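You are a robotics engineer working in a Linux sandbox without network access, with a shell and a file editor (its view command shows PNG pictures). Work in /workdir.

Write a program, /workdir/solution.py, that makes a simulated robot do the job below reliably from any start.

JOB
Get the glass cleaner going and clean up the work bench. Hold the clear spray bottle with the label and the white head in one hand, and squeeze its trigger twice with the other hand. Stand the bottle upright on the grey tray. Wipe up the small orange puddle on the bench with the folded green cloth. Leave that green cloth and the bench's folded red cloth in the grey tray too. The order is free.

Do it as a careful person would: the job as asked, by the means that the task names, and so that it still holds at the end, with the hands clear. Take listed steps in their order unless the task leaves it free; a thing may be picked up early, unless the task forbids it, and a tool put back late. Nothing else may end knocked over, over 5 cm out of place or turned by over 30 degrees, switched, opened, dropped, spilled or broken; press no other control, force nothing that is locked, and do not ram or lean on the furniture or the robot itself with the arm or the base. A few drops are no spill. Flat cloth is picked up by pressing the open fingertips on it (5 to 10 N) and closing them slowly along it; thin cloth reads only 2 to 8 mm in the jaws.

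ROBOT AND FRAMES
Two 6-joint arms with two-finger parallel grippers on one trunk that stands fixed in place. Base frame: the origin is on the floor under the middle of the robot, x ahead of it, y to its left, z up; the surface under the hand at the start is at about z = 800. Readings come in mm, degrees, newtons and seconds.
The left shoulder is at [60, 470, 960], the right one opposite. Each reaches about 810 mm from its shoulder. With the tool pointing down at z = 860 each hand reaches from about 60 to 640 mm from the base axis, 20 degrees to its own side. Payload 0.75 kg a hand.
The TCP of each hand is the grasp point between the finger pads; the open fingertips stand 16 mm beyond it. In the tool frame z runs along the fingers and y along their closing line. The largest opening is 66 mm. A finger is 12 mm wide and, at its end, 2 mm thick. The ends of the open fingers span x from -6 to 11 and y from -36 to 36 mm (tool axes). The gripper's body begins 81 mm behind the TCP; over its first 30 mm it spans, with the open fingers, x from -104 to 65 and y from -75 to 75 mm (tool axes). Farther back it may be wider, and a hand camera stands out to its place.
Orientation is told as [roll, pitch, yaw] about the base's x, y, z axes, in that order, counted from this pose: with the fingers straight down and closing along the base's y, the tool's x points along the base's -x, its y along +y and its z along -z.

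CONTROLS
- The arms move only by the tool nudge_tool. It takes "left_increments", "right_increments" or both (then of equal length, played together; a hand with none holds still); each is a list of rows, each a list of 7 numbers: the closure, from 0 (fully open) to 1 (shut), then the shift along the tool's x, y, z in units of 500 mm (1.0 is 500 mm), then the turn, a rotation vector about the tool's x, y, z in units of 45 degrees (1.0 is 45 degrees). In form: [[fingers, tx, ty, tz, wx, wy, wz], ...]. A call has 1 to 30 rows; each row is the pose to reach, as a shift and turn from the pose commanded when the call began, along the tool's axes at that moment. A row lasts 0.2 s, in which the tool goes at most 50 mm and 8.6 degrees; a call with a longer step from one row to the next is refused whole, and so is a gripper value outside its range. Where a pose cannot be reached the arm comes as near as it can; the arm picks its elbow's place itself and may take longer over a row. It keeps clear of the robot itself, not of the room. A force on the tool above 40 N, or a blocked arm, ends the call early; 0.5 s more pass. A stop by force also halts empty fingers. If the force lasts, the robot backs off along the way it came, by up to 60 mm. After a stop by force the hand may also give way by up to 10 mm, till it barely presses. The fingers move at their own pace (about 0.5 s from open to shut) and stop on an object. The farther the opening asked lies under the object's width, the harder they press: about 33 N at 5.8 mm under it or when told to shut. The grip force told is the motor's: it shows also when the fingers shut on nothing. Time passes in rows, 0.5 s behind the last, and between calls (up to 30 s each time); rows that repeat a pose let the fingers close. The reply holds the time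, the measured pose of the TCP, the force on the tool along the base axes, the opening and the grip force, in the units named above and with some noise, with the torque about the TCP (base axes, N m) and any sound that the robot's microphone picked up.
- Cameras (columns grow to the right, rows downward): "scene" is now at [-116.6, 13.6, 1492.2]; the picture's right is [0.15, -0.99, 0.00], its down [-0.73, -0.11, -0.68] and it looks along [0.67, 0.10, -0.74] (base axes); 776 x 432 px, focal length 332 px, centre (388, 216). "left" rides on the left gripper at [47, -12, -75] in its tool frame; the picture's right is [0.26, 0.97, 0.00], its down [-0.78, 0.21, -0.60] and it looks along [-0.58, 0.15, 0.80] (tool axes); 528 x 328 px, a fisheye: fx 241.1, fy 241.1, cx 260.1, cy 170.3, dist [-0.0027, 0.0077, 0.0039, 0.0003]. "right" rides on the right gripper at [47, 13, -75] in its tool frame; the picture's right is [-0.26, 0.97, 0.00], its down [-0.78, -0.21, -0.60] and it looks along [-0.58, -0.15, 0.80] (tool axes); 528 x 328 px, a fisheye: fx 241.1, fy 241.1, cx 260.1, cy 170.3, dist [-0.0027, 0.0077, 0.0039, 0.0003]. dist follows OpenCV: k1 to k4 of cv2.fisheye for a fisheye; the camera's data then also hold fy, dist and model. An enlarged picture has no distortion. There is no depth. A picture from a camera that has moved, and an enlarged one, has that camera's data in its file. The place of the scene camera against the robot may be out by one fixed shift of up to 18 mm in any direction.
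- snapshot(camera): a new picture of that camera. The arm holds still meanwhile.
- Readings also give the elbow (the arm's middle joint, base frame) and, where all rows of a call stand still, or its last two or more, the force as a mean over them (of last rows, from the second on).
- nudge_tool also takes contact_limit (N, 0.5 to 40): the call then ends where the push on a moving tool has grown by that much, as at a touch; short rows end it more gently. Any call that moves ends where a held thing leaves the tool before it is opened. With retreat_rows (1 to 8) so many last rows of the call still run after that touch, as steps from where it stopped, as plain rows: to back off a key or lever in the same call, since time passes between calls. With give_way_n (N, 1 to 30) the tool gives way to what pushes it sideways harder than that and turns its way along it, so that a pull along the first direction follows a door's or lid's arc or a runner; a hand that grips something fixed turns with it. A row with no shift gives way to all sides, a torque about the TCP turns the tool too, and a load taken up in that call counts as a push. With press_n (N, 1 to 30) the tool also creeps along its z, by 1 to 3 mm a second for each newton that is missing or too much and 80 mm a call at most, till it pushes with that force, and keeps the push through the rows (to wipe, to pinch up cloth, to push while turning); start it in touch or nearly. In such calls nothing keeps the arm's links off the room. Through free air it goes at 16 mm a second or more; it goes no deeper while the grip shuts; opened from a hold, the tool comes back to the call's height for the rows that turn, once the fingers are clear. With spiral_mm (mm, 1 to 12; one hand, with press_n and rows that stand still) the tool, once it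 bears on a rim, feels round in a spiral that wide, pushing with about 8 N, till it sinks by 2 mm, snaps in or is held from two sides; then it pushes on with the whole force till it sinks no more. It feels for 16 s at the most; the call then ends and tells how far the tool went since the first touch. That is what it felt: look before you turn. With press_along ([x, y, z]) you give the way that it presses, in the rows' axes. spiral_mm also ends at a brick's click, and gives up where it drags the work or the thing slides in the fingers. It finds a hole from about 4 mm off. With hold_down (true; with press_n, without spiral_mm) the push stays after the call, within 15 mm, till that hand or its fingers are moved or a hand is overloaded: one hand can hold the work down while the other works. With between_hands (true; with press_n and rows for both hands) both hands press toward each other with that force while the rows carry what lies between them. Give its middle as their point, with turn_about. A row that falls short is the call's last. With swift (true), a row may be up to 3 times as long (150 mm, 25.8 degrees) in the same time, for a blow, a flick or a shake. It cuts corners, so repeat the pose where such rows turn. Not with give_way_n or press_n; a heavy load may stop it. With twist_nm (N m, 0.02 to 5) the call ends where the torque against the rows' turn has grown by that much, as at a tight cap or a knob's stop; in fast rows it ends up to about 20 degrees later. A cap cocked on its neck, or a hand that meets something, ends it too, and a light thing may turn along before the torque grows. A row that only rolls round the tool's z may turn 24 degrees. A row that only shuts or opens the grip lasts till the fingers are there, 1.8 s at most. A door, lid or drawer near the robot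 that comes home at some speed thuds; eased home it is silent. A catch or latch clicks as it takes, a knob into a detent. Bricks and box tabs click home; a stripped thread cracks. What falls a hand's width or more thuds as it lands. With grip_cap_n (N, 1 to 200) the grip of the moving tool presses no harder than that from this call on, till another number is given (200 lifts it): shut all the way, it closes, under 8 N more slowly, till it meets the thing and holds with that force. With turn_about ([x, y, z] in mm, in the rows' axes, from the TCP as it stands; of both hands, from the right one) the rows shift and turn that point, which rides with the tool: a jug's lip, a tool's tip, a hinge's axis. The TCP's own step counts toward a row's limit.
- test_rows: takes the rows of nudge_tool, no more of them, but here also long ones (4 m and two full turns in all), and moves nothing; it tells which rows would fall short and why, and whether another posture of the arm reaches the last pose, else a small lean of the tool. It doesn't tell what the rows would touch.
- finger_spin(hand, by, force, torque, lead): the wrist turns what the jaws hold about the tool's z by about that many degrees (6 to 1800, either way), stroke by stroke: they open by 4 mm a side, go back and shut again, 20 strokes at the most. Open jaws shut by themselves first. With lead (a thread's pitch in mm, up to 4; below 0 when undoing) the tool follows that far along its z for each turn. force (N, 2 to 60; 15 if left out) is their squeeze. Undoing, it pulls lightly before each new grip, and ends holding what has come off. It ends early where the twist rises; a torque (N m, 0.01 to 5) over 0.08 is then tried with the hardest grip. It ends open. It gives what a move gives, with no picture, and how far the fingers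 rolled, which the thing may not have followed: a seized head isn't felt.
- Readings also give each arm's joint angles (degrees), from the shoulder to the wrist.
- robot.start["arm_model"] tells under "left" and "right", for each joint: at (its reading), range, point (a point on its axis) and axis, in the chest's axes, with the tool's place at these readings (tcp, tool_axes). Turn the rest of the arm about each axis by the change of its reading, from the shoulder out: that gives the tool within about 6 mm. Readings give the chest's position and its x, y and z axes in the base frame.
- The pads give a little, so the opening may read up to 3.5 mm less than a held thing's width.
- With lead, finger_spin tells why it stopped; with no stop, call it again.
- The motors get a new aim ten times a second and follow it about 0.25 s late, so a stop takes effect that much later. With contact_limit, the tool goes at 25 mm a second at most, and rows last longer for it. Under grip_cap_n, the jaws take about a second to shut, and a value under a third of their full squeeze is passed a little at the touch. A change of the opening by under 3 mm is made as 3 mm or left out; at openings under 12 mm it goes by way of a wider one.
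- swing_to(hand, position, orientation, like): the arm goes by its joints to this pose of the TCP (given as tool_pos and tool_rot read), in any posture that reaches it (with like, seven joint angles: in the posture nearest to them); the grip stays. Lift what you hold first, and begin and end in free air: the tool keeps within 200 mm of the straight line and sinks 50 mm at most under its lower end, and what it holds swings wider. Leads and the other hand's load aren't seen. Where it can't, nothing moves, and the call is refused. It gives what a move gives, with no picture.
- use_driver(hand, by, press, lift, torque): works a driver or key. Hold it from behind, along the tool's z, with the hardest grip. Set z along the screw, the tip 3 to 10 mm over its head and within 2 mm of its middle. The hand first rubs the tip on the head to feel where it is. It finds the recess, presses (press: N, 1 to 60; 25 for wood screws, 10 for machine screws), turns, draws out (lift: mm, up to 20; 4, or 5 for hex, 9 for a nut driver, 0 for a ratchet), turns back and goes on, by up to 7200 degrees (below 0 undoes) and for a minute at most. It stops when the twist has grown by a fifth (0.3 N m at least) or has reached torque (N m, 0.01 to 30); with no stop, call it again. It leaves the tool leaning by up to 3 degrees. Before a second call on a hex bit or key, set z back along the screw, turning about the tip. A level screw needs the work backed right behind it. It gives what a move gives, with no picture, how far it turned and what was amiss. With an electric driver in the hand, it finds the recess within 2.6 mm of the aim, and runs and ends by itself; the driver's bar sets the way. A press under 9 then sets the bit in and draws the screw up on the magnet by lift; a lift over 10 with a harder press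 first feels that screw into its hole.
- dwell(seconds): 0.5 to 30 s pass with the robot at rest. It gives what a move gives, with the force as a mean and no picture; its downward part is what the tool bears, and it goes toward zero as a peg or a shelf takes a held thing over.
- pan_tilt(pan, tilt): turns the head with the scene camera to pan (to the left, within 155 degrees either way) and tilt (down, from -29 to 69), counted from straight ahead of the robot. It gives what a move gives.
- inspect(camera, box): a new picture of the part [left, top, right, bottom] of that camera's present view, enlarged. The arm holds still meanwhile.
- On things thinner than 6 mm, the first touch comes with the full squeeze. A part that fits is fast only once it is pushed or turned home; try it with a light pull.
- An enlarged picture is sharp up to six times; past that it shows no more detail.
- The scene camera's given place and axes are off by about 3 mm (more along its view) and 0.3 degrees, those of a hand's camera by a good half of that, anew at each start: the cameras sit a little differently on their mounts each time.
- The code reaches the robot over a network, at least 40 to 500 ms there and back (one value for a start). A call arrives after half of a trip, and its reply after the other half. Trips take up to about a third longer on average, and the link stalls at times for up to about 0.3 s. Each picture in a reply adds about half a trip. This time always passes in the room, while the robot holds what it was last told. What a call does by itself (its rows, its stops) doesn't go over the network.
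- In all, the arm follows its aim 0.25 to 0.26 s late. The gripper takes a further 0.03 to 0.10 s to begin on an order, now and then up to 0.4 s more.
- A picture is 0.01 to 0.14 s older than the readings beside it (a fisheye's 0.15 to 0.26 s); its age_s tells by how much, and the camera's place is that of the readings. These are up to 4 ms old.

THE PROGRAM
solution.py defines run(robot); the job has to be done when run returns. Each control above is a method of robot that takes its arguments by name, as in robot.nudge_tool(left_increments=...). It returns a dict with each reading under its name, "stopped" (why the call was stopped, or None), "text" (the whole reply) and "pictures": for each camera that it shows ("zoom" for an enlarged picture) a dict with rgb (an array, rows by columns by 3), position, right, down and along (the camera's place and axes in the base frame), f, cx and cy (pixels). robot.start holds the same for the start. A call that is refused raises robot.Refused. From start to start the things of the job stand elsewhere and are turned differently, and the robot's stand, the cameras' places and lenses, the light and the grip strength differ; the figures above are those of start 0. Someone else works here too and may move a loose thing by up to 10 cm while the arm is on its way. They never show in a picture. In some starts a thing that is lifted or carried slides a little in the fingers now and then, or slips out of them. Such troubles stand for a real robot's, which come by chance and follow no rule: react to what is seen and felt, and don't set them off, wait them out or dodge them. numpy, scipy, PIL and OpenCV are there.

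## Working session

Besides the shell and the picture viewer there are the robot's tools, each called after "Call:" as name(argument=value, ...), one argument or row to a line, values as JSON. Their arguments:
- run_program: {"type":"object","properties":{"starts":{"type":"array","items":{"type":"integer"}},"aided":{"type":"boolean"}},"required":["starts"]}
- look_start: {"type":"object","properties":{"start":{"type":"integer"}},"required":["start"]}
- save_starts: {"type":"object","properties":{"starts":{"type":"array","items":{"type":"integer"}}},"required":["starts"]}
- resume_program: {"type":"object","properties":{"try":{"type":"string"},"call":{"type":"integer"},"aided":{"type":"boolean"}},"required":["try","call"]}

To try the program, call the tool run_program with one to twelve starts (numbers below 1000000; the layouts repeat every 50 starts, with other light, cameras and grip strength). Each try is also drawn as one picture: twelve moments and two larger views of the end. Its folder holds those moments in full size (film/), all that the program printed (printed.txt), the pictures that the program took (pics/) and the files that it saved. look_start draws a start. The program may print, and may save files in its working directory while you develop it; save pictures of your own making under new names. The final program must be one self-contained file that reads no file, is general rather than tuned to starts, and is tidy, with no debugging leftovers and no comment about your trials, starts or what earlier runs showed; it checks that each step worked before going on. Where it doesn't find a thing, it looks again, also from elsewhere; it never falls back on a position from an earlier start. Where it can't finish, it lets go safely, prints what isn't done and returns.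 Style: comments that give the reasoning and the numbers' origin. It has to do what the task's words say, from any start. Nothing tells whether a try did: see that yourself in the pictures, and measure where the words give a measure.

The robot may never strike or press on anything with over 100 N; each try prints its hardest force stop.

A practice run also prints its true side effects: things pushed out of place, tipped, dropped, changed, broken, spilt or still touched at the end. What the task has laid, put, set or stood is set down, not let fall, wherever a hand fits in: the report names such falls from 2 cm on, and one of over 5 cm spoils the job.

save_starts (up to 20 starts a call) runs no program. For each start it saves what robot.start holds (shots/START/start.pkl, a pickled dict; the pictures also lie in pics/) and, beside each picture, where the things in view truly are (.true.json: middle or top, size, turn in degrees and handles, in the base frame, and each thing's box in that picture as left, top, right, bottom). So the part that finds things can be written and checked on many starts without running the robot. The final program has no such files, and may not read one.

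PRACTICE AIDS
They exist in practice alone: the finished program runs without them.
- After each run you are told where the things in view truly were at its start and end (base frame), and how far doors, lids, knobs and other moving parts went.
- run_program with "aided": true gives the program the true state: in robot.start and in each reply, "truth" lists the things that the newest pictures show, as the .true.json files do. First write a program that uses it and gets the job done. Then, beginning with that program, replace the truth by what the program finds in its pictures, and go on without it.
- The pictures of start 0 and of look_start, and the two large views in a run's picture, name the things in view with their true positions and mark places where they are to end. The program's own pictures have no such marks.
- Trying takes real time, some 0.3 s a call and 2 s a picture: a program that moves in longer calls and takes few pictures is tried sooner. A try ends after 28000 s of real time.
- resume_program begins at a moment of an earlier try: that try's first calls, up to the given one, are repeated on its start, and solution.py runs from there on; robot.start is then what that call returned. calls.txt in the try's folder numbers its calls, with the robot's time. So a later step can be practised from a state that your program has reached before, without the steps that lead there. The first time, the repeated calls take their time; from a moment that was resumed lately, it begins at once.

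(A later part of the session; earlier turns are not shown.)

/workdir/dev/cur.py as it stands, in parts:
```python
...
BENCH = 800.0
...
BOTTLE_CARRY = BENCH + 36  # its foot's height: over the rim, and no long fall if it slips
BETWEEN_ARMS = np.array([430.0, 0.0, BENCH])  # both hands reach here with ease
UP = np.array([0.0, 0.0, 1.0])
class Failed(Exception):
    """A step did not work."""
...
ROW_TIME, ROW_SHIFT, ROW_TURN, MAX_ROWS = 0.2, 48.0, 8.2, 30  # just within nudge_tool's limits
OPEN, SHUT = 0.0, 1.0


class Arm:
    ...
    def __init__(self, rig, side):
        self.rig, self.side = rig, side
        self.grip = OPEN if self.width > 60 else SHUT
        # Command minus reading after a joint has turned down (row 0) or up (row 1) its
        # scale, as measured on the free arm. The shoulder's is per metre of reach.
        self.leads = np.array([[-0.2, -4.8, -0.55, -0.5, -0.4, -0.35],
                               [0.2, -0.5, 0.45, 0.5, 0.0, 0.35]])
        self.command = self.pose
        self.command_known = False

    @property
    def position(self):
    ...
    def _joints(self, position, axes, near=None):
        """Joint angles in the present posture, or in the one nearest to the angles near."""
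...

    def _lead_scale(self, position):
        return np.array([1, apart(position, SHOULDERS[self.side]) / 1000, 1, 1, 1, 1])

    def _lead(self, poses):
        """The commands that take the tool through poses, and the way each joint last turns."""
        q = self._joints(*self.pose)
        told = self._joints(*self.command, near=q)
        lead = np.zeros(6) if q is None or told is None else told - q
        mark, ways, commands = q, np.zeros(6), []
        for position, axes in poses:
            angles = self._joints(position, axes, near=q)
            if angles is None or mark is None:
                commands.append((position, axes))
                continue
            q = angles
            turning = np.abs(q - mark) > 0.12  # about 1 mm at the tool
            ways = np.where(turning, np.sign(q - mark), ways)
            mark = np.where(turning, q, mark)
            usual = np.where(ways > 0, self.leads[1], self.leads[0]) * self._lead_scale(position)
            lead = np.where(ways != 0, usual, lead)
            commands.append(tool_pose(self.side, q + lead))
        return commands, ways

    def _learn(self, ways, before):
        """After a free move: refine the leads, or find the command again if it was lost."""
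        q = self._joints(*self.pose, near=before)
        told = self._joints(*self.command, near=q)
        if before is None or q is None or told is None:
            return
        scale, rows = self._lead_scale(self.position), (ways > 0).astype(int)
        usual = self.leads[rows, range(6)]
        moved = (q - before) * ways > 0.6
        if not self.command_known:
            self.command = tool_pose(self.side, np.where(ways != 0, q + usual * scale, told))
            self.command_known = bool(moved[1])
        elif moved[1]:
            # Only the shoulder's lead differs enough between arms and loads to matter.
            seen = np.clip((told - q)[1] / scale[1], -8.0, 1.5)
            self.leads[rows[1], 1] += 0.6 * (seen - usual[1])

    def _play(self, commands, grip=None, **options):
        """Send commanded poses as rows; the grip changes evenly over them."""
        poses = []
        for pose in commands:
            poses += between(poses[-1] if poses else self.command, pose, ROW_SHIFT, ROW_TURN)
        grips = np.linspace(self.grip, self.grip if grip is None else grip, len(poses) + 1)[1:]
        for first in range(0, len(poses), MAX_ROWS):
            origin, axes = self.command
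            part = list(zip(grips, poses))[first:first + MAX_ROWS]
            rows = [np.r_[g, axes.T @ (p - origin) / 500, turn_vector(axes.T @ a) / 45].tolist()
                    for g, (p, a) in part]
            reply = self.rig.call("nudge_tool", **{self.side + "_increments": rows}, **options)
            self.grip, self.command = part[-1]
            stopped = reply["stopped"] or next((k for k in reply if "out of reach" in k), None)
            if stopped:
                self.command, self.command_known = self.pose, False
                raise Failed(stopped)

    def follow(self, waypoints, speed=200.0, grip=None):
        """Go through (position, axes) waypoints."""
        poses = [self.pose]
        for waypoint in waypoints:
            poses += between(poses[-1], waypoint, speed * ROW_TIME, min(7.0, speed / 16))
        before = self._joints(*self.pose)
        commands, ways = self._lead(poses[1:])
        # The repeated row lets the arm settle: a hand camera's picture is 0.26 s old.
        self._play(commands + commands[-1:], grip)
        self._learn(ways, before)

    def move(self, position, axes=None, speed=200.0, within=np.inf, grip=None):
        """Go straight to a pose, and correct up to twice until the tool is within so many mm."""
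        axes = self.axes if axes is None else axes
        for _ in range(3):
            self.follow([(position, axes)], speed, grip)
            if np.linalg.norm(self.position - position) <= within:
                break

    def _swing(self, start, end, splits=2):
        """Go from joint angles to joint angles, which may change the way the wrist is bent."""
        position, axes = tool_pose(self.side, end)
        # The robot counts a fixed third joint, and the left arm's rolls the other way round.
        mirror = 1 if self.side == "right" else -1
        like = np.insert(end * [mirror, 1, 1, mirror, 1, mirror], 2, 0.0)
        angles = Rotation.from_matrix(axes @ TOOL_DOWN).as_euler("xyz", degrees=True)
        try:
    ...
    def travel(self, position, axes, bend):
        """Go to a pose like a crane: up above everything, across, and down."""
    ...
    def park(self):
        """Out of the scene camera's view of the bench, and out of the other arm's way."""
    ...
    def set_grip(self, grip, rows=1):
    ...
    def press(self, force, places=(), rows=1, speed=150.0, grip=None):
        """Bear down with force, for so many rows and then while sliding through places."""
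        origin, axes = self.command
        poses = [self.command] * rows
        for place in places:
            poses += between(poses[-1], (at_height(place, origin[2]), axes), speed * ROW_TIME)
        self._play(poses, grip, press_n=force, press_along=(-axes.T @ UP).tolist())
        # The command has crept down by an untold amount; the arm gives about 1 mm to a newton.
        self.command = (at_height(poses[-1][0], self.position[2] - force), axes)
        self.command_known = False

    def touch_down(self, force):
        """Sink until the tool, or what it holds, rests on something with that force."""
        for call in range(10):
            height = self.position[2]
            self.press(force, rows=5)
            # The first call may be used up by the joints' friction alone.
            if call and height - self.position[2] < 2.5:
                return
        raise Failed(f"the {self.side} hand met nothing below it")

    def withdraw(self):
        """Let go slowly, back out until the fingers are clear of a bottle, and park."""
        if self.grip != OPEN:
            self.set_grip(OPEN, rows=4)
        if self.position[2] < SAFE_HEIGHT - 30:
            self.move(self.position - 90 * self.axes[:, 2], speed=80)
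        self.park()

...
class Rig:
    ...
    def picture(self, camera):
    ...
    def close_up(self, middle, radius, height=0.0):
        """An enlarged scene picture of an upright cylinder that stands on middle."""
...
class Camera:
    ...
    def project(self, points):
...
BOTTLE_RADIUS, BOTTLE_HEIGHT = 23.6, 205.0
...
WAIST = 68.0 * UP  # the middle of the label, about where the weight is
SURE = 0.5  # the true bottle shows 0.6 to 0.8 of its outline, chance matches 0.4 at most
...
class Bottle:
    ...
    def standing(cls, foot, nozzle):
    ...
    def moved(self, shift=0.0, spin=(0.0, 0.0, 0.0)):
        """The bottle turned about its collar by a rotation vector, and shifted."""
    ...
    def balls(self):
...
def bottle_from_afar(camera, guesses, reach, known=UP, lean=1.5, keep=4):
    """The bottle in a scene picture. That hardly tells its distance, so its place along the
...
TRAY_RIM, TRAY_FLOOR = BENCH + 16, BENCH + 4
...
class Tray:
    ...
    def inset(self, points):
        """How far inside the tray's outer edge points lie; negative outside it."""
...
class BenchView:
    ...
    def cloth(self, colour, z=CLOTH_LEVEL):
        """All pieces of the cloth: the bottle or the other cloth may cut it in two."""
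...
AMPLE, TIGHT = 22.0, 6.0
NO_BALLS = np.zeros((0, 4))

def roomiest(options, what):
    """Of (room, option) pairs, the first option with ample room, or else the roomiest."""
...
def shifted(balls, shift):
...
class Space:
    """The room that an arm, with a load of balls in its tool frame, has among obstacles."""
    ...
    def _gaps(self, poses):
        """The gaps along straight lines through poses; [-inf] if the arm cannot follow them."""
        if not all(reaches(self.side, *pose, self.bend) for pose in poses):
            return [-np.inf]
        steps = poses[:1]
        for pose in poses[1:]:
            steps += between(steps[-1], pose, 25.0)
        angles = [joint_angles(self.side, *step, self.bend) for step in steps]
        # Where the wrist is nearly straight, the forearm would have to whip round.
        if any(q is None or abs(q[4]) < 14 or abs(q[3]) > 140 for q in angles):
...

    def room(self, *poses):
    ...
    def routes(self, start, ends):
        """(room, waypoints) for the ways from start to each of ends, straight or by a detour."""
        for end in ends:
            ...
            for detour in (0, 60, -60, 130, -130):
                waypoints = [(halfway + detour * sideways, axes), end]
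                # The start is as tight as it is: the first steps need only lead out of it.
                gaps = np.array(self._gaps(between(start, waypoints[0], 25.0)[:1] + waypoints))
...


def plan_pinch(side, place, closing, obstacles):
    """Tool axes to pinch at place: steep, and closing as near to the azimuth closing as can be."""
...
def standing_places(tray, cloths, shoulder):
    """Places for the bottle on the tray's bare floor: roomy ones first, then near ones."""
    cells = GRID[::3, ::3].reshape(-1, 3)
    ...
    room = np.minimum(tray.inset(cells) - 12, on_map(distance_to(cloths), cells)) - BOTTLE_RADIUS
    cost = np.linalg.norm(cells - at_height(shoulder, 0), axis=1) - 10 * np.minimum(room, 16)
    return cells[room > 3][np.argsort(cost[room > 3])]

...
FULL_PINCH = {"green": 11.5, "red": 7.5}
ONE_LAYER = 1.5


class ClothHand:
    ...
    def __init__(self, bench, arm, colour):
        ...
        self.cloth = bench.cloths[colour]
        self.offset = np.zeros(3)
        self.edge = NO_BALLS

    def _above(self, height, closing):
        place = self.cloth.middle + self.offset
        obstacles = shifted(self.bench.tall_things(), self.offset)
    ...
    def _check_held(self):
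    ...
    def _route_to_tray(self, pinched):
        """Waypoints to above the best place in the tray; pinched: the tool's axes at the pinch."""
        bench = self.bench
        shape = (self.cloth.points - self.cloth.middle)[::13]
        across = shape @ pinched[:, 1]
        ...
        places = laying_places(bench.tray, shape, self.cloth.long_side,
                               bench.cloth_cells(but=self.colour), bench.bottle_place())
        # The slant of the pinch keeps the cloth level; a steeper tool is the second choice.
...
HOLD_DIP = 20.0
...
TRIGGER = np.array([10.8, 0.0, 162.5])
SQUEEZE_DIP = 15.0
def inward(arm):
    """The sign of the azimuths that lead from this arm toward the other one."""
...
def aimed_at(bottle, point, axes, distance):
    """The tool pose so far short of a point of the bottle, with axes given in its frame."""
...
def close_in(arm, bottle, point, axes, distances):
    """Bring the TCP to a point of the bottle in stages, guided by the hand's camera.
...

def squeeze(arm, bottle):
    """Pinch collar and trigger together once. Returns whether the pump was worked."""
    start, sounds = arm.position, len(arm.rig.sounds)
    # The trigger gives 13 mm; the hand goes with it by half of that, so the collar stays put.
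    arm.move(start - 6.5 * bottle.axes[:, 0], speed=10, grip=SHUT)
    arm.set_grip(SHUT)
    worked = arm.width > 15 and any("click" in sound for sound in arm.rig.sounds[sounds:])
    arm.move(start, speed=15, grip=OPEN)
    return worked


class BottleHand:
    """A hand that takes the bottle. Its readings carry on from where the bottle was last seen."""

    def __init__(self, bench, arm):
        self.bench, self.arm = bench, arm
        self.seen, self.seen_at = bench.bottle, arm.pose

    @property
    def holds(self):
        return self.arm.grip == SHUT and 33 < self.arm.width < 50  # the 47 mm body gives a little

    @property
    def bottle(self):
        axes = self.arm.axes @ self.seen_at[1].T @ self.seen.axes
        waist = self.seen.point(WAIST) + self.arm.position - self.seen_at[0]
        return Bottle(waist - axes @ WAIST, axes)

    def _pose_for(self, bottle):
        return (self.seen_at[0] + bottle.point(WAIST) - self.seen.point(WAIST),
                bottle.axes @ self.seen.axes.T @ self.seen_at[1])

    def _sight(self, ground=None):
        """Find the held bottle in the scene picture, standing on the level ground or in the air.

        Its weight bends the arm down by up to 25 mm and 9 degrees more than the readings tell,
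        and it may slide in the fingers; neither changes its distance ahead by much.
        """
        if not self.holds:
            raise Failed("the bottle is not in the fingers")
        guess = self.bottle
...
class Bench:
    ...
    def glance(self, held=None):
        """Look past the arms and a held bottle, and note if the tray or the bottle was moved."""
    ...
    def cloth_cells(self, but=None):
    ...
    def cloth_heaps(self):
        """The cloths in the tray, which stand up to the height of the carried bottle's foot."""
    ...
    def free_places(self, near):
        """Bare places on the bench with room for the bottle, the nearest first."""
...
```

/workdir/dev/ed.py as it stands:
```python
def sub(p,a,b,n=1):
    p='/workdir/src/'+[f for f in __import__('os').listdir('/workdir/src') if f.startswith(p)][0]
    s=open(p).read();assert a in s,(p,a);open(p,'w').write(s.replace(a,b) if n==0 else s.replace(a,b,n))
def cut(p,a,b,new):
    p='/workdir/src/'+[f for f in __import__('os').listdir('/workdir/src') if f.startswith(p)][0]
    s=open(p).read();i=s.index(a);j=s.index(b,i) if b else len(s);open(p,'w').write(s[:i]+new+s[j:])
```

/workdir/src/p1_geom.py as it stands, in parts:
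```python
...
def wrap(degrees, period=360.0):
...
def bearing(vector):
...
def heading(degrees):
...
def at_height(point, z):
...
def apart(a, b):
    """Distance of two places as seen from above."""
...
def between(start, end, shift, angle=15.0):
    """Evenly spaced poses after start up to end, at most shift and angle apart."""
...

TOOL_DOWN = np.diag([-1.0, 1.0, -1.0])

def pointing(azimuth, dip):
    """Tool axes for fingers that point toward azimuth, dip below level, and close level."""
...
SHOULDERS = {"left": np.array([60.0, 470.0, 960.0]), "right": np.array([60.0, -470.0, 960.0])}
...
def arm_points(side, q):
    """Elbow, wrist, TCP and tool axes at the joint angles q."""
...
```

View /workdir/tmp/a.png

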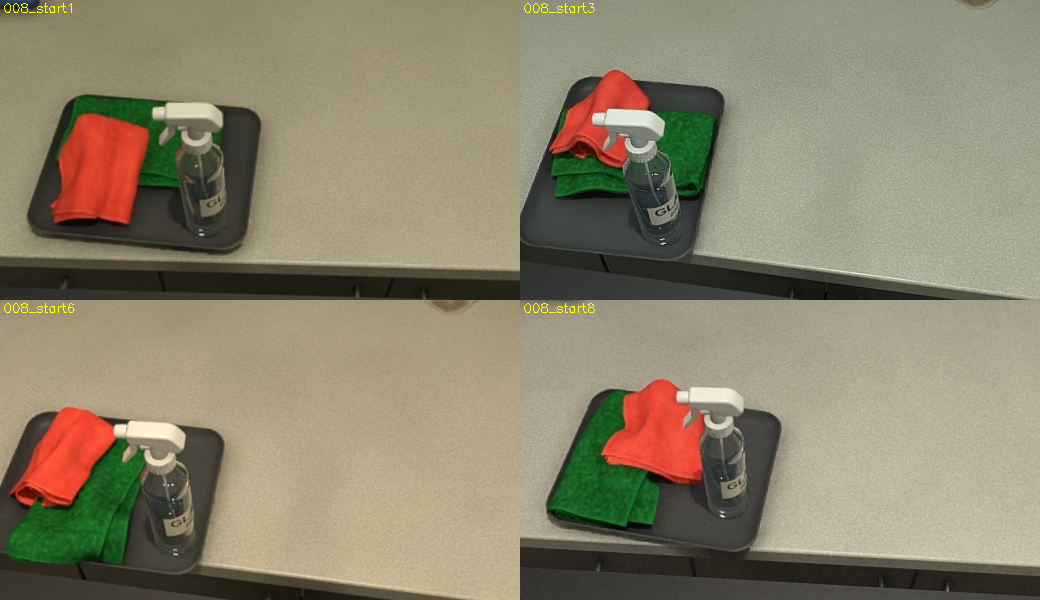

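```bash
cd /workdir && grep -h SURVEY runs/008_start*/dev.txt | sed 's/np.float64//g; s/array//g' | cut -c1-220 | awk 'NR%5==0'; grep -n "from_hand\|^>\|^!" runs/009_start17/dev.txt | cut -c1-130 | head -50; ls runs/009_start17/pics | grep png | tr '\n' ' '; cat dev/mont.py dev/u.py
```

```text
  SURVEY tray (([328., 144.]), 85) bottle (([265.2,  72. , 804. ]), 91) ('green', (([385.2, 165.6]), (6612.0), 61, 1.0)) ('red', (([331.9, 204.2]), (13872.0), 178, 1.0)) wiped True
  SURVEY tray (([324., 248.]), 2) bottle (([472.1,  94.3, 800. ]), 88) ('green', (([340.5, 226.5]), (15920.0), 99, 1.0)) ('red', (([391.9, 296. ]), (11604.0), 175, 0.98)) wiped True
  SURVEY tray (([288., 236.]), 91) bottle (([461.2,  99.1, 800. ]), 88) ('green', (([265.5, 251.5]), (15160.0), 179, 0.99)) ('red', (([333.9, 303.3]), (11076.0), 165, 0.98)) wiped True
  SURVEY tray (([312., 158.]), 81) bottle (([455.4, -46.9, 800.1]), 86) ('green', (([299.1, 235.2]), (12732.0), 174, 1.0)) ('red', (([364.6, 177.9]), (13976.0), 173, 0.97)) wiped True
12:> Job.tidy_bottle
13:> BottleHand.take 92.48375808621917
19:    bottle_from_hand [476.1  55.2 805.6] 96 t2.0 m0.64 TRUE [480.0, 50.0, 882.0] 90.0 t0 -0.0 (2.5s)
24:    bottle_from_hand [476.8  49.2 801.2] 89 t1.7 m0.70 TRUE [480.0, 50.0, 882.0] 90.0 t0 -0.0 (0.2s)
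29:    bottle_from_hand [477.7  49.9 801. ] 94 t1.8 m0.78 TRUE [480.0, 50.0, 882.0] 90.0 t0 -0.0 (0.2s)
34:    bottle_from_hand [477.4  50.2 800.9] 94 t1.9 m0.76 TRUE [480.0, 50.0, 882.0] 90.0 t0 -0.0 (0.3s)
38:    bottle_from_hand [478.1  50.5 800.3] 92 t2.0 m0.66 TRUE [480.0, 50.0, 882.0] 90.0 t0 -0.0 (1.1s)
49:> BottleHand.present
56:    bottle_from_hand [468.3  48.1 838. ] 71 t6.1 m0.82 TRUE [476.0, 43.0, 918.0] 69.0 t2 -0.0 (1.7s)
60:    bottle_from_hand [470.2  49.3 840.3] 70 t6.0 m0.80 TRUE [476.0, 43.0, 920.0] 69.0 t2 -0.0 (0.2s)
63:    bottle_from_hand [475.1  49.8 840.1] 69 t5.5 m0.76 TRUE [476.0, 43.0, 920.0] 69.0 t2 -0.0 (0.2s)
65:    bottle_from_hand [474.7  49.8 840.3] 69 t5.5 m0.78 TRUE [476.0, 43.0, 920.0] 69.0 t2 -0.0 (0.2s)
70:    bottle_from_hand [470.7  60.3 842.7] 63 t5.2 m0.24 TRUE [473.0, 42.0, 884.0] 62.0 t4 -0.0 (0.2s)
75:> BottleHand.stand_on_bench
88:! tidy_bottle: the left hand does not see the bottle
89:> Job.clear_and_survey
101:> Job.tidy_bottle
102:> BottleHand.take 73.08869766585319
108:    bottle_from_hand [403.9  21.2 805. ] 73 t3.6 m0.68 TRUE [402.0, 15.0, 882.0] 69.0 t0 -0.0 (1.3s)
111:    bottle_from_hand [402.   14.1 802.3] 69 t2.0 m0.68 TRUE [402.0, 15.0, 882.0] 69.0 t0 -0.0 (0.2s)
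114:    bottle_from_hand [401.8  16.  802.5] 74 t2.2 m0.72 TRUE [402.0, 15.0, 882.0] 69.0 t0 -0.0 (0.4s)
117:    bottle_from_hand [402.   16.  801.2] 73 t2.2 m0.75 TRUE [402.0, 15.0, 882.0] 69.0 t0 -0.0 (0.3s)
124:> BottleHand.present
131:    bottle_from_hand [402.1  15.2 839.9] 65 t4.9 m0.77 TRUE [401.0, 12.0, 919.0] 67.0 t1 -0.0 (1.2s)
135:    bottle_from_hand [398.2  17.9 840.8] 67 t5.6 m0.78 TRUE [401.0, 12.0, 920.0] 67.0 t1 -0.0 (0.2s)
139:    bottle_from_hand [404.6  16.2 841.5] 66 t4.9 m0.75 TRUE [401.0, 11.0, 921.0] 67.0 t1 -0.0 (0.2s)
141:    bottle_from_hand [403.4  16.  841.6] 66 t4.8 m0.74 TRUE [401.0, 11.0, 921.0] 67.0 t1 -0.0 (0.2s)
144:    bottle_from_hand [404.5  18.  841.1] 65 t5.3 m0.76 TRUE [401.0, 11.0, 921.0] 67.0 t1 -0.0 (0.2s)
150:    bottle_from_hand [404.8  20.3 842.2] 65 t7.4 m0.75 TRUE [400.0, 11.0, 922.0] 67.0 t2 -0.0 (0.2s)
153:    bottle_from_hand [405.8  19.6 843.8] 65 t7.4 m0.73 TRUE [400.0, 11.0, 923.0] 67.0 t2 -0.0 (0.2s)
162:> BottleHand.stand_in_tray
176:> Job.clear_and_survey
000_left.png 000_right.png 000_scene.png 008_scene.png 009_zoom.png 010_zoom.png 014_zoom.png 015_right.png 020_right.png 025_right.png 029_right.png 033_right.png 036_zoom.png 038_zoom.png 042_zoom.png 044_zoom.png 048_left.png 052_left.png 054_left.png 055_left.png 060_left.png 068_zoom.png 071_zoom.png 076_zoom.png 085_scene.png 086_zoom.png 087_zoom.png 091_zoom.png 092_right.png 095_right.png 097_right.png 099_right.png 102_zoom.png 104_zoom.png 106_zoom.png 110_left.png 113_left.png 117_left.png 118_left.png 120_left.png 125_left.png 127_left.png 136_zoom.png 139_zoom.png 141_zoom.png 142_zoom.png 146_zoom.png 155_scene.png 156_zoom.png 157_zoom.png import sys,cv2,numpy as np
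def mont(files,out,cols=2,scale=1.0,labels=None):
    ims=[cv2.imread(f) if isinstance(f,str) else f for f in files]
    ims=[cv2.resize(i,None,fx=scale,fy=scale,interpolation=cv2.INTER_AREA if scale<1 else cv2.INTER_CUBIC) for i in ims]
    h=max(i.shape[0] for i in ims);w=max(i.shape[1] for i in ims)
    rows=(len(ims)+cols-1)//cols
    M=np.zeros((rows*h,cols*w,3),np.uint8)
    for k,i in enumerate(ims):
        r,c=divmod(k,cols)
        M[r*h:r*h+i.shape[0],c*w:c*w+i.shape[1]]=i
        t=labels[k] if labels else (files[k][-34:] if isinstance(files[k],str) else str(k))
        cv2.putText(M,t,(c*w+3,r*h+12),0,0.42,(0,255,255),1)
    cv2.imwrite(out,M)
if __name__=='__main__':
    mont(sys.argv[4:],sys.argv[1],int(sys.argv[2]),float(sys.argv[3]))
import json,cv2,numpy as np
def load(p):
    c=json.load(open(p.replace('.png','.json')))
    for k in ('position','right','down','along','dist'):
        if k in c: c[k]=np.array(c[k],float)
    c['rgb']=cv2.imread(p)[:,:,::-1].copy()
    return c
def overlay(c,b,scale=2.0,size=(260,480),mid=110,txt=''):
    import cur
    v=c.facing(b.point((0,0,mid)),scale,size);im=v.rgb[:,:,::-1].copy()
    loc,n,w=cur.outline(v,b,4.0)
    for p,ww in zip(v.project(b.point(loc)),w): cv2.circle(im,(int(round(p[0]*8)),int(round(p[1]*8))),4,(0,0,255) if ww else (255,0,255),-1,cv2.LINE_AA,3)
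    cv2.putText(im,f'{b.match:.2f} '+txt,(3,28),0,.45,(0,255,255),1)
    return im
def cam(d):
    import cur
    c=cur.Camera.__new__(cur.Camera);c.__dict__.update(d);return c
def tool_of(c,side):
    s=1 if side=='left' else -1
    M=np.array([[0.26*s,0.97,0],[-0.78,0.21*s,-0.60],[-0.58,0.15*s,0.80]]).T
    u,_,v=np.linalg.svd(M);M=u@v
    A=c.axes@M.T
    return c.position-A@np.array([47,-12.5*s,-75]),A
def blank(c,side,w=66):
    import cur
    p,A=tool_of(c,side);c.rgb=c.rgb.copy()
    for s in(-1,1): c.black_out(p+((cur.FINGER+[0,w/2,0])*[1,s,1])@A.T)
    return c
```

```bash
cd /workdir && sed -n 64,88p runs/009_start17/dev.txt | cut -c1-170; python3 dev/mont.py tmp/a.png 2 1 runs/009_start17/pics/033_right.png runs/009_start17/pics/099_right.png runs/009_start17/pics/055_left.png runs/009_start17/pics/060_left.png; ls runs/009_start17/film
```

```text
  #46 snapsho left t r2  
    bottle_from_hand [474.7  49.8 840.3] 69 t5.5 m0.78 TRUE [476.0, 43.0, 920.0] 69.0 t2 -0.0 (0.2s)
  #47 nudge_t  t62.7 r4 L4 [482.7, 46.4, 999.6] [14, -71, -35] F[-10, 11, 2] w65.9  
  #48 nudge_t  t63.8 r2 L2 [482.1, 45.4, 1014.2] [14, -73, -35] F[3, -4, -7] w65.9  
  #49 nudge_t  t64.9 r2 L2 [482.4, 44.4, 999.1] [14, -71, -35] F[-7, 14, 2] w65.9  
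  #50 snapsho left t r1  
    bottle_from_hand [470.7  60.3 842.7] 63 t5.2 m0.24 TRUE [473.0, 42.0, 884.0] 62.0 t4 -0.0 (0.2s)
  #51 nudge_t  t67.5 r4 L7 [403.5, 75.7, 1025.9] [13, -70, -34] F[8, -13, -3] w65.9  
  #52 nudge_t  t68.8 r2 L3 [395.2, 87.0, 1079.5] [2, -76, -22] F[8, -13, -1] w65.9  
  #53 swing_t  t72.3 r6 L0 [243.2, 507.4, 1078.0] [0, 1, 0] F[11, 0, 5] w65.9  
  #54 nudge_t  t73.4 r2 L2 [238.3, 508.2, 1077.1] [0, 1, 0] F[9, 0, 7] w65.9  
> BottleHand.stand_on_bench
  #55 nudge_t  t75.4 r4 R6 [404.5, 24.7, 906.9] [-2, -70, 82] F[14, 12, -10] w40.6  
  #56 inspect scene t r1  
    afar [398.6  11.7 797.7] 68 t4.3 m0.74 TRUE [407.0, 16.0, 883.0] 69.0 t5 -0.0
  #57 nudge_t  t77.7 r4 R5 [403.9, 22.9, 939.1] [1, -74, 79] F[12, 13, -10] w40.6  
  #58 nudge_t  t78.7 r2 R2 [403.1, 24.3, 942.6] [-2, -74, 82] F[0, -1, -11] w40.6  
  #59 inspect scene t r1  
    afar [398.7  18.3 833.3] 68 t0.4 m0.73 TRUE [407.0, 18.0, 918.0] 69.0 t1 -0.0
  #60 nudge_t  t80.8 r3 R4 [401.1, 22.4, 912.0] [-2, -74, 81] F[3, 2, 5] w40.6  
  #61 nudge_t  t82.5 r4 R5p [400.9, 22.7, 907.1] [-2, -74, 82] F[-3, -4, 10] w40.6  
  #62 nudge_t  t84.2 r3 R5p [401.0, 22.8, 907.1] [-2, -74, 82] F[-4, -4, 9] w40.6  
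  #63 inspect scene t r1  
    afar [391.8  16.4 800. ] 68 t0.8 m0.71 TRUE [404.0, 16.0, 882.0] 69.0 t1 -0.0
! tidy_bottle: the left hand does not see the bottle
00_0s.png
01_16s.png
02_29s.png
03_45s.png
04_63s.png
05_75s.png
06_95s.png
07_104s.png
08_126s.png
09_151s.png
10_171s.png
11_187s.png
```

View /workdir/tmp/a.png

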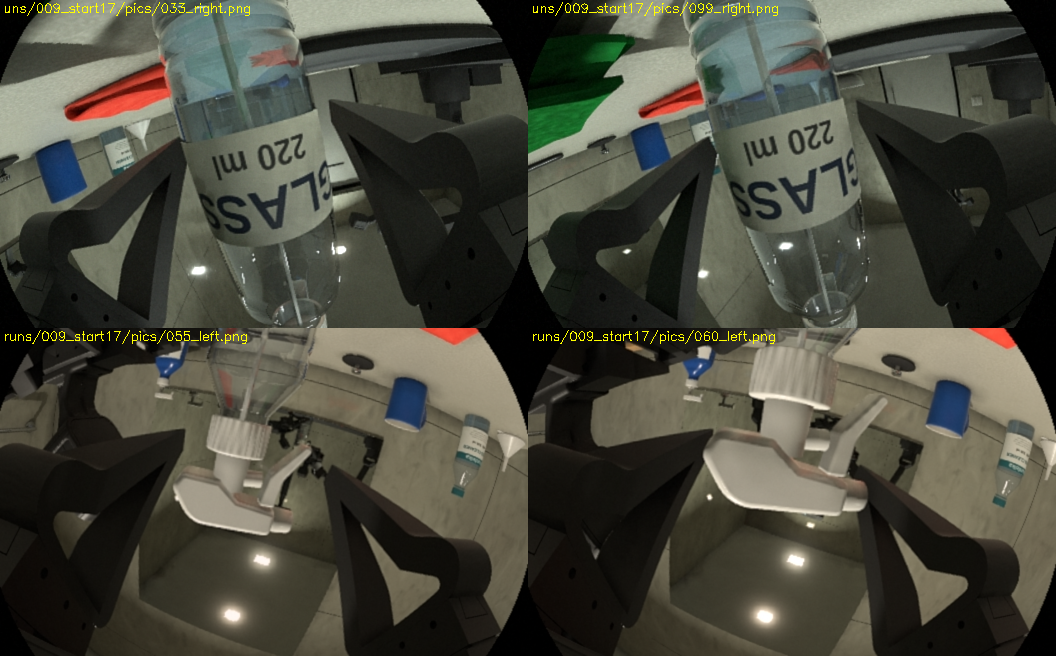

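```bash
cd /workdir && for s in 3 6 8; do grep -h "SURVEY\|cloth_offset" runs/008_start$s/dev.txt | sed 's/np.float64//g; s/array//g; s/bottle ((.*]), [0-9]*) (.green/green/' | cut -c1-200 | sed -n '4p;6,7p;9,10p'; grep -B1 "clear_and" runs/008_start$s/dev.txt | grep " L5p" | cut -c1-100; done; cat dev/t3.py | head -30; ls shots/0 shots/0/*
```

```text
  SURVEY tray (([326., 248.]), 2) green', (([332. , -23.2]), (23900.0), 93, 0.0)) ('red', (([561.6, 211.6]), (15752.0), 172, 0.0)) wiped True
    cloth_offset [ 5.3 -7.3  0. ] (0.0s)
  SURVEY tray (([326., 248.]), 2) green', (([330.8, -29. ]), (24288.0), 93, 0.0)) ('red', (([561.6, 211.6]), (15752.0), 172, 0.0)) wiped True
    cloth_offset [ 6.3 -7.   0. ] (0.0s)
  SURVEY tray (([326., 248.]), 2) green', (([350.7, 249.5]), (23900.0), 98, 1.0)) ('red', (([561.6, 211.6]), (15748.0), 172, 0.0)) wiped True
  #117 nudge_t  t214.7 r26 L5p [375.0, 291.1, 849.0] [0, -6, 2] F[3, -2, 8] w8.7  
  SURVEY tray (([288., 238.]), 91) green', (([329.4, -24.5]), (23244.0), 93, 0.0)) ('red', (([547.7, 215.7]), (15376.0), 173, 0.0)) wiped True
    cloth_offset [  5.2 -16.4   0. ] (0.0s)
  SURVEY tray (([288., 236.]), 90) green', (([279.8, 264.6]), (20300.0), 180, 0.99)) ('red', (([547.7, 215.7]), (15376.0), 173, 0.0)) wiped True
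    cloth_offset [15.4 -0.2  0. ] (0.0s)
  SURVEY tray (([288., 236.]), 91) green', (([265.5, 251.5]), (15160.0), 179, 0.99)) ('red', (([333.9, 303.3]), (11076.0), 165, 0.98)) wiped True
  #97 nudge_t  t174.9 r19 L5p [321.0, 292.8, 851.6] [0, 0, 0] F[1, -2, 8] w9.0  
  SURVEY tray (([310., 156.]), 82) green', (([ 339.3, -148.5]), (22728.0), 95, 0.0)) ('red', (([540. ,  67.7]), (14824.0), 173, 0.0)) wiped True
    cloth_offset [15.7  0.7  0. ] (0.0s)
  SURVEY tray (([312., 156.]), 82) green', (([322.5, 204.7]), (19368.0), 170, 1.0)) ('red', (([540. ,  67.7]), (14816.0), 173, 0.0)) wiped True
    cloth_offset [29.9  0.8  0. ] (0.0s)
  SURVEY tray (([312., 158.]), 81) green', (([299.1, 235.2]), (12732.0), 174, 1.0)) ('red', (([364.6, 177.9]), (13976.0), 173, 0.97)) wiped True
  #62 nudge_t  t107.9 r21 L5p [320.5, 200.7, 846.3] [0, -40, 1] F[1, -2, 8] w14.3  
  #93 nudge_t  t158.7 r19 L5p [358.1, 167.9, 846.5] [0, -33, -29] F[-1, -3, 8] w8.0  
import sys,time,glob,pickle; sys.path.insert(0,'dev')
from cur import *
from u import *
from mont import mont
np.set_printoptions(suppress=True,precision=0)
def show(v):
    im=v.camera.colours(GRID+BENCH*UP)[:,:,::-1].copy()
    def cont(m,col):
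        cv2.drawContours(im,cv2.findContours(m.astype(np.uint8),cv2.RETR_LIST,cv2.CHAIN_APPROX_NONE)[0],-1,col,1)
    cont(v.bare(),(255,255,0))
    for p,col in ((v.cloth('green'),(0,255,0)),(v.cloth('red'),(255,0,255)),(v.puddle(),(0,0,255))):
        if p: cont(p.mask,col);print(p.middle[:2],p.area,round(p.long_side),end=' | ')
    t=v.tray()
    if t: cont(t.inset(GRID)>0,(0,255,255))
    print()
    return im[::-1,::-1].copy()
if __name__=='__main__':
    mont([show(BenchView(Camera(load(f)))) for f in sys.argv[1:]],'tmp/a.png',2,1,[f[-30:] for f in sys.argv[1:]])
shots/0/start.pkl

shots/0:
pics
start.pkl

shots/0/pics:
000_left.json
000_left.png
000_left.true.json
000_right.json
000_right.png
000_right.true.json
000_scene.json
000_scene.png
000_scene.true.json
```

```bash
cd /workdir && cp -r src tmp/src_ctx2 && cat > tmp/e1.py <<'EOF'
import sys; sys.path.insert(0,'dev')
from ed import *
# ---- leads
sub('p2','''        # scale, as measured on the free arm. The shoulder's is per metre of reach.
        self.leads = np.array([[-0.2, -4.8, -0.55, -0.5, -0.4, -0.35],
                               [0.2, -0.5, 0.45, 0.5, 0.0, 0.35]])
        self.command = self.pose
        self.command_known = False
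''','''        # scale, as measured on the free arm. The shoulder's is per metre out to the wrist.
        self.leads = np.array([[-0.15, -5.5, -0.75, -0.1, -0.2, -0.35],
                               [0.15, -0.5, 0.0, 0.3, 0.05, 0.35]])
        self.command = self.pose
        self.command_known = False
        self.resting = False  # whether the hand has borne down since its last free move
''')
cut('p2','    def _lead_scale','    def _lead(','''    def _lead_scale(self, q):
        wrist = arm_points(self.side, q)[1]
        return np.array([1, apart(wrist, SHOULDERS[self.side]) / 1000, 1, 1, 1, 1])

''')
sub('p2','''self.leads[0]) * self._lead_scale(position)
            lead = np.where(ways != 0, usual, lead)
''','''self.leads[0]) * self._lead_scale(q)
            # Not all at once, so that a small correction rather falls short than overshoots.
            lead = np.where(ways != 0, lead + 0.8 * (usual - lead), lead)
''')
sub('p2','self._lead_scale(self.position), (ways','self._lead_scale(q), (ways')
sub('p2','''        before = self._joints(*self.pose)
        commands, ways''','''        before, self.resting = self._joints(*self.pose), False
        commands, ways''')
sub('p2','''        for call in range(10):
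            height = self.position[2]
            self.press(force, rows=5)
            # The first call may be used up by the joints' friction alone.
            if call and height - self.position[2] < 2.5:
                return
''','''        for call in range(20):  # some 7 mm each: enough from any carrying height
            height = self.position[2]
            self.press(force, rows=5)
            # The first call may be used up by the joints' friction alone.
            self.resting = call > 0 and height - self.position[2] < 2.5
            if self.resting:
                return
''')
sub('p2','''        """Let go slowly, back out until the fingers are clear of a bottle, and park."""
        if self.grip != OPEN:
            self.set_grip(OPEN, rows=4)
''','''        """Set down what is held, let go slowly, back out until clear of a bottle, and park."""
        if self.grip != OPEN:
            if self.width > ONE_LAYER and not self.resting:
                self.move(self.position - 3 * UP, speed=5)  # takes up the shoulder's friction
                self.touch_down(4)
            self.set_grip(OPEN, rows=4)
''')
sub('p2','OPEN, SHUT = 0.0, 1.0\n','OPEN, SHUT = 0.0, 1.0\nONE_LAYER = 1.5  # fingers that are shut farther than this hold not even thin cloth\n')
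sub('p7','ONE_LAYER = 1.5\n','')
# ---- cloth
sub('p7','''        self.offset = np.zeros(3)
        self.edge''','''        self.spot = pinch_spot(self.cloth, bench.tray)
        self.offset = np.zeros(3)
        self.edge''')
sub('p7','place = self.cloth.middle + self.offset','place = self.spot + self.offset')
sub('p7','(self.cloth.points - self.cloth.middle)[::13]','(self.cloth.points - self.spot)[::13]')
sub('p7','bench.cloth_cells(but=self.colour), bench','bench.cells_to_spare(self.colour), bench')
cut('p7','        try:\n            for _ in range(3):\n                self._check_held()',None,'''        for _ in range(3):
            self._check_held()
            tray = self.bench.tray
            route = self._route_to_tray(pinched)
            arm.follow(route, speed=180)
            self.bench.glance()
            if self.bench.tray is tray:
                break
        arm.move(route[-1][0] - 75 * UP, route[-1][1], speed=120)
        arm.touch_down(5)

''')
sub('p6','def plan_pinch(','''def pinch_spot(cloth, tray):
    """The cloth's point nearest to its middle where the open fingers won't catch the tray's rim."""
    points = cloth.points
    on_rim = tray is not None and np.abs(tray.inset(points) - 4) < 45
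    return points[np.argmin(np.linalg.norm(points - cloth.middle, axis=1) + 100 * on_rim)]


def plan_pinch(''')
sub('p6','''roomy ones first, then near ones."""''','''roomy ones first, then handy ones."""''')
sub('p6','''    cost = np.linalg.norm(cells - at_height(shoulder, 0), axis=1) - 10 * np.minimum(room, 16)
''','''    reach = np.linalg.norm(cells - at_height(shoulder, 0), axis=1)
    cost = np.abs(reach - EASY_REACH) - 10 * np.minimum(room, 16)
''')
sub('p6','NO_BALLS =','''# From the shoulder to a hand that holds the bottle: with the elbow at ease, and at most.
EASY_REACH, FULL_REACH = 600.0, 770.0
NO_BALLS =''')
# ---- bottle
cut('p8','def squeeze(',None,'''def squeeze(arm, bottle):
    """Pinch collar and trigger together once. Returns whether the pump was worked."""
    start, sounds = arm.position, len(arm.rig.sounds)
    with suppress(Failed):
        # The trigger gives 13 mm; the hand goes with it by half of that, so the collar stays put.
        arm.move(start - 6.5 * bottle.axes[:, 0], speed=10, grip=SHUT)
        arm.set_grip(SHUT)
        arm.move(start, speed=15, grip=OPEN)
    if arm.grip != OPEN:
        arm.set_grip(OPEN)
    return any("click" in sound for sound in arm.rig.sounds[sounds:])


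def holding_azimuths(arm, place):
    """Ways for the fingers to point at place: nearly along the arm, as a straight wrist
    cannot steer."""
    return bearing(place - SHOULDERS[arm.side]) + inward(arm) * np.array([25, 15, 40, -15, -30])


class BottleHand:
    """A hand that takes the bottle. Its readings carry on from where the bottle was last seen."""

    def __init__(self, bench, arm):
        self.bench, self.arm = bench, arm
        self.seen, self.seen_at = bench.bottle, arm.pose
        self.at_grip = self.label_pixel = None

    @property
    def holds(self):
        return self.arm.grip == SHUT and 33 < self.arm.width < 50  # the 47 mm body gives a little

    @property
    def bottle(self):
        return self._bottle_at(*self.arm.pose)

    def _bottle_at(self, position, axes):
        axes = axes @ self.seen_at[1].T @ self.seen.axes
        return Bottle(self.seen.point(WAIST) + position - self.seen_at[0] - axes @ WAIST, axes)

    def _pose_for(self, bottle):
        return (self.seen_at[0] + bottle.point(WAIST) - self.seen.point(WAIST),
                bottle.axes @ self.seen.axes.T @ self.seen_at[1])

    def _carrying_pose(self, bottle):
        """The tool pose that has the bottle at this place, but upright and at carrying height."""
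        foot = at_height(bottle.point(WAIST), BOTTLE_CARRY)
        return self._pose_for(Bottle.standing(foot, bottle.nozzle))

    def _sight(self, ground=None):
        """Find the held bottle in the scene picture, standing on the level ground or in the air.

        It may slide or tip in the fingers, but neither changes its distance ahead by much.
        """
        if not self.holds:
            raise Failed("the bottle is not in the fingers")
        guess = self.bottle
        if ground is not None:
            guess = guess.moved((ground - guess.foot[2]) * UP)
        camera = self.bench.rig.close_up(guess.foot - 20 * UP, 70, BOTTLE_HEIGHT + 20)
        guesses = [guess.moved(spin=(lean, 0, yaw))
                   for lean in (0, -4, 4, -8, 8, -12, 12) for yaw in (0, -12, 12)]
        seen = bottle_from_afar(camera, guesses, 50, heading(0) if ground is None else UP, lean=5.0)
        self.seen, self.seen_at = seen if seen.match > SURE else guess, self.arm.pose

    def _hover(self):
        """See to it that the bottle hangs upright and at its carrying height."""
        for _ in range(3):
            self._sight()
            if abs(self.bottle.foot[2] - BOTTLE_CARRY) < 9 and self.bottle.tilt < 5:
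                break
            self.arm.move(*self._carrying_pose(self.bottle), speed=60, within=4)

    def _carry(self, goals, what):
        """Carry the bottle to the first of the poses in goals that it can get to.

        Its height is checked every 100 mm: slid down, its foot would catch the tray's rim.
        """
        self._hover()
        arm, load, waist = self.arm, self.bottle.balls(), self.bottle.point(WAIST)
        load[:, :3] = (load[:, :3] - waist) @ arm.axes
        cloths = shifted(self.bench.cloth_heaps(), arm.position - waist)
        space = Space(arm.side, arm.bend, cloths, load)
        # Cloth is soft: any way that clears it counts as ample.
        route = roomiest(((room + AMPLE - TIGHT, waypoints) for room, waypoints
                          in space.routes(arm.pose, map(self._pose_for, goals))), what)
        stations = [self._bottle_at(*pose) for pose in through(arm.pose, route, 100.0, 90.0)]
        for station in stations:
            arm.move(*self._carrying_pose(station), speed=90)
            self._hover()

    def can_take(self, azimuth):
        axes = pointing(azimuth - self.seen.nozzle, HOLD_DIP)
        space = Space(self.arm.side, -1, self.bench.cloth_heaps())
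        # From in front, the bracket over the fingers would meet the nozzle.
        return (abs(wrap(azimuth - self.seen.nozzle)) < 140
                and space.room(*(aimed_at(self.seen, WAIST, axes, d) for d in (130, -25))) > 0)

    def take(self, azimuth):
        """Grip the standing bottle's waist, the fingers pointing toward azimuth, and lift it."""
        arm, bottle = self.arm, self.seen
        axes = pointing(azimuth - bottle.nozzle, HOLD_DIP)
        point = WAIST + 4 * axes[:, 2]  # well between the pads
        arm.travel(*aimed_at(bottle, point, axes, 130), -1)
        self.bench.glance()
        if self.bench.bottle is not bottle:
            raise Failed("the bottle has been moved")
        close_in(arm, bottle, point, axes, (130, 75, 42, 0))
        arm.set_grip(SHUT, rows=4)
        self.seen_at, self.bench.bottle = arm.pose, None
        self._sight(bottle.foot[2])
        arm.move(arm.position + (BOTTLE_CARRY - bottle.foot[2]) * UP, speed=60)
        self.at_grip = arm.rig.picture(arm.side)
        self.label_pixel = self.at_grip.project(arm.position - (BOTTLE_RADIUS + 4) * arm.axes[:, 2])

    def check_grip(self):
        """The label must be within 10 mm (40 px) of where this hand's camera first saw it."""
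        def label(camera, size):
            return cv2.getRectSubPix(camera.rgb, (size, size), self.label_pixel.tolist())

        now = label(self.arm.rig.picture(self.arm.side), 150)
        likeness = cv2.matchTemplate(now, label(self.at_grip, 70), cv2.TM_CCOEFF_NORMED).max()
        if not self.holds or likeness < 0.65:
            raise Failed("the bottle has slid in the fingers")

    def present(self, other):
        """Hold the bottle so that the other hand gets at the trigger from the robot's side.

        With the nozzle 65 degrees from straight ahead both wrists are at ease, and the spray
        goes over the bench, away from the robot. Returns that hand's axes in the bottle's frame.
        """
        axes = pointing(-90 * inward(self.arm), SQUEEZE_DIP)
        space = Space(other.side, -1, NO_BALLS)
        goals = (Bottle.standing(at_height(place, BOTTLE_CARRY), nozzle * inward(self.arm))
                 for place in np.linspace(self.bottle.foot, BETWEEN_ARMS, 8)
                 for nozzle in (65, 75, 55))
        self._carry((goal for goal in goals
                     if space.room(*(aimed_at(goal, TRIGGER, axes, d) for d in (130, -50))) > 0),
                    "bring both hands to the bottle")
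        return axes

    def _goals(self, places):
        """The bottle over each of places, turned as suits the arm."""
        lead = self.bottle.nozzle - bearing(self.arm.axes[:, 2])
        return (Bottle.standing(at_height(place, BOTTLE_CARRY), azimuth + lead)
                for place in places for azimuth in holding_azimuths(self.arm, place))

    def _lower(self, ground):
        arm = self.arm
        arm.move(arm.position - max(self.bottle.foot[2] - ground - 10, 3) * UP, speed=50)
        arm.touch_down(4)
        self._sight(ground)

    def stand_in_tray(self):
        """Stand the bottle on the tray's bare floor; it stays in the hand."""
        bench = self.bench

        def is_over(places, within):
            return np.linalg.norm(places - at_height(self.bottle.foot, 0), axis=1).min() < within

        for _ in range(4):
            bench.glance(self.bottle)
            tray = bench.tray
            places = standing_places(tray, bench.cloth_cells(), SHOULDERS[self.arm.side])
            self._carry(self._goals(places), "stand the bottle in the tray")
            bench.glance(self.bottle)
            if bench.tray is tray and is_over(places, 4):
                self._lower(TRAY_FLOOR)
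                if is_over(places, 5) and self.bottle.tilt < 7:  # it would topple at about 20
                    return
                self.arm.move(self.arm.position + 30 * UP, speed=60)
        raise Failed("the bottle does not stand well in the tray")

    def stand_on_bench(self, turned=0.0):
        """Stand the bottle where both hands reach it, turned by as much of an angle as can be."""
        places = self.bench.free_places(BETWEEN_ARMS)
        goals = (Bottle.standing(at_height(place, BOTTLE_CARRY), self.bottle.nozzle + angle)
                 for angle in np.linspace(turned, 0, 8) for place in places[:5])
        self._carry(itertools.chain(goals, self._goals(places)), "stand the bottle on the bench")
        self._lower(BENCH)

''')
sub('p1','TOOL_DOWN =','''def through(start, waypoints, shift, angle=15.0):
    """Poses after start along straight lines through waypoints, at most shift and angle apart."""
    poses = [start]
    for waypoint in waypoints:
        poses += between(poses[-1], waypoint, shift, angle)
    return poses[1:]


TOOL_DOWN =''')
sub('p2','''        poses = []
        for pose in commands:
            poses += between(poses[-1] if poses else self.command, pose, ROW_SHIFT, ROW_TURN)
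''','''        poses = through(self.command, commands, ROW_SHIFT, ROW_TURN)
''')
sub('p2','''        poses = [self.pose]
        for waypoint in waypoints:
            poses += between(poses[-1], waypoint, speed * ROW_TIME, min(7.0, speed / 16))
''','''        poses = through(self.pose, waypoints, speed * ROW_TIME, min(7.0, speed / 16))
''')
sub('p2','self._lead(poses[1:])','self._lead(poses)')
sub('p2','''        poses = [self.command] * rows
        for place in places:
            poses += between(poses[-1], (at_height(place, origin[2]), axes), speed * ROW_TIME)
''','''        level = [(at_height(place, origin[2]), axes) for place in places]
        poses = [self.command] * rows + through(self.command, level, speed * ROW_TIME)
''')
sub('p6','''        steps = poses[:1]
        for pose in poses[1:]:
            steps += between(steps[-1], pose, 25.0)
''','''        steps = poses[:1] + through(poses[0], poses[1:], 25.0)
''')
sub('p6','''                waypoints = [(halfway + detour * sideways, axes), end]
''','''                waypoints = [(halfway + detour * sideways, axes), end] if detour else [end]
''')
EOF
python3 tmp/e1.py; grep -h "heard" runs/009_start1[0-3]/dev.txt | cut -c1-150; sed -n 144,162p runs/009_start17/dev.txt | cut -c1-150
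```

```text
  #42 nudge_t  t51.8 r3 L5 [463.2, -52.4, 996.2] [-1, -70, -16] F[-7, 19, 2] w35.4  {'heard': 'click'}
  #48 nudge_t  t57.4 r4 L5 [457.8, -55.5, 998.1] [9, -72, -28] F[-8, 19, 4] w36.0  {'heard': 'click'}
  #38 nudge_t  t60.6 r4 L5 [484.7, -36.5, 996.7] [-1, -70, -17] F[-8, 18, 1] w36.1  {'heard': 'click'}
  #42 nudge_t  t65.9 r4 L5 [484.2, -33.6, 997.2] [-1, -70, -16] F[-5, 12, 3] w35.8  {'heard': 'click'}
  #42 nudge_t  t52.4 r3 L5 [484.0, -42.5, 1000.1] [1, -70, -18] F[-8, 20, 2] w34.0  {'heard': 'click'}
  #46 nudge_t  t56.5 r3 L5 [483.3, -40.2, 1001.3] [1, -70, -18] F[-8, 20, 1] w34.3  {'heard': 'click'}
  #41 nudge_t  t67.9 r4 L5 [478.7, -40.8, 997.5] [4, -71, -22] F[-7, 18, 3] w35.2  {'heard': 'click'}
  #45 nudge_t  t73.5 r5 L5 [478.6, -38.2, 997.9] [4, -71, -22] F[-6, 18, 3] w34.8  {'heard': 'click'}
    bottle_from_hand [404.5  18.  841.1] 65 t5.3 m0.76 TRUE [401.0, 11.0, 921.0] 67.0 t1 -0.0 (0.2s)
  #101 nudge_t  t140.5 r4 L5 [405.9, 9.9, 1001.6] [14, -72, -37] F[-4, 16, 2] w33.5  {'heard': 'click'}
  #102 nudge_t  t141.4 r2 L1 [405.8, 9.8, 1001.7] [14, -72, -37] F[-3, 14, 2] w33.1  
  #103 nudge_t  t142.9 r3 L3 [408.3, 15.9, 997.8] [15, -72, -38] F[6, -16, -4] w65.5  
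    squeeze True (8.0s)
  #104 snapsho left t r1  
    bottle_from_hand [404.8  20.3 842.2] 65 t7.4 m0.75 TRUE [400.0, 11.0, 922.0] 67.0 t2 -0.0 (0.2s)
  #105 nudge_t  t144.5 r2 L2 [405.3, 9.1, 1002.3] [24, -71, -49] F[-1, 2, -6] w65.5  
  #106 snapsho left t r1  
    bottle_from_hand [405.8  19.6 843.8] 65 t7.4 m0.73 TRUE [400.0, 11.0, 923.0] 67.0 t2 -0.0 (0.2s)
  #107 nudge_t  t146.7 r4 L5 [402.6, 4.3, 1003.9] [24, -71, -48] F[-3, 12, 2] w33.9  {'heard': 'click'}
  #108 nudge_t  t147.6 r2 L1 [402.5, 4.2, 1003.9] [24, -71, -48] F[-3, 11, 3] w33.9  
  #109 nudge_t  t149.1 r3 L3 [405.4, 11.2, 999.3] [26, -71, -49] F[5, -15, -3] w65.9  
    squeeze True (7.8s)
  #110 nudge_t  t151.2 r3 L7 [325.2, 45.9, 1021.7] [25, -70, -48] F[6, -14, -3] w65.9  
  #111 nudge_t  t152.7 r3 L4 [319.6, 63.5, 1094.0] [6, -77, -30] F[4, -15, 0] w65.9  
  #112 swing_t  t156.5 r6 L0 [242.9, 507.3, 1077.3] [0, 0, 0] F[9, 1, 4] w65.9  
  #113 nudge_t  t157.6 r2 L2 [240.4, 509.0, 1079.0] [0, 0, 0] F[8, 3, 6] w65.9  
> BottleHand.stand_in_tray
```

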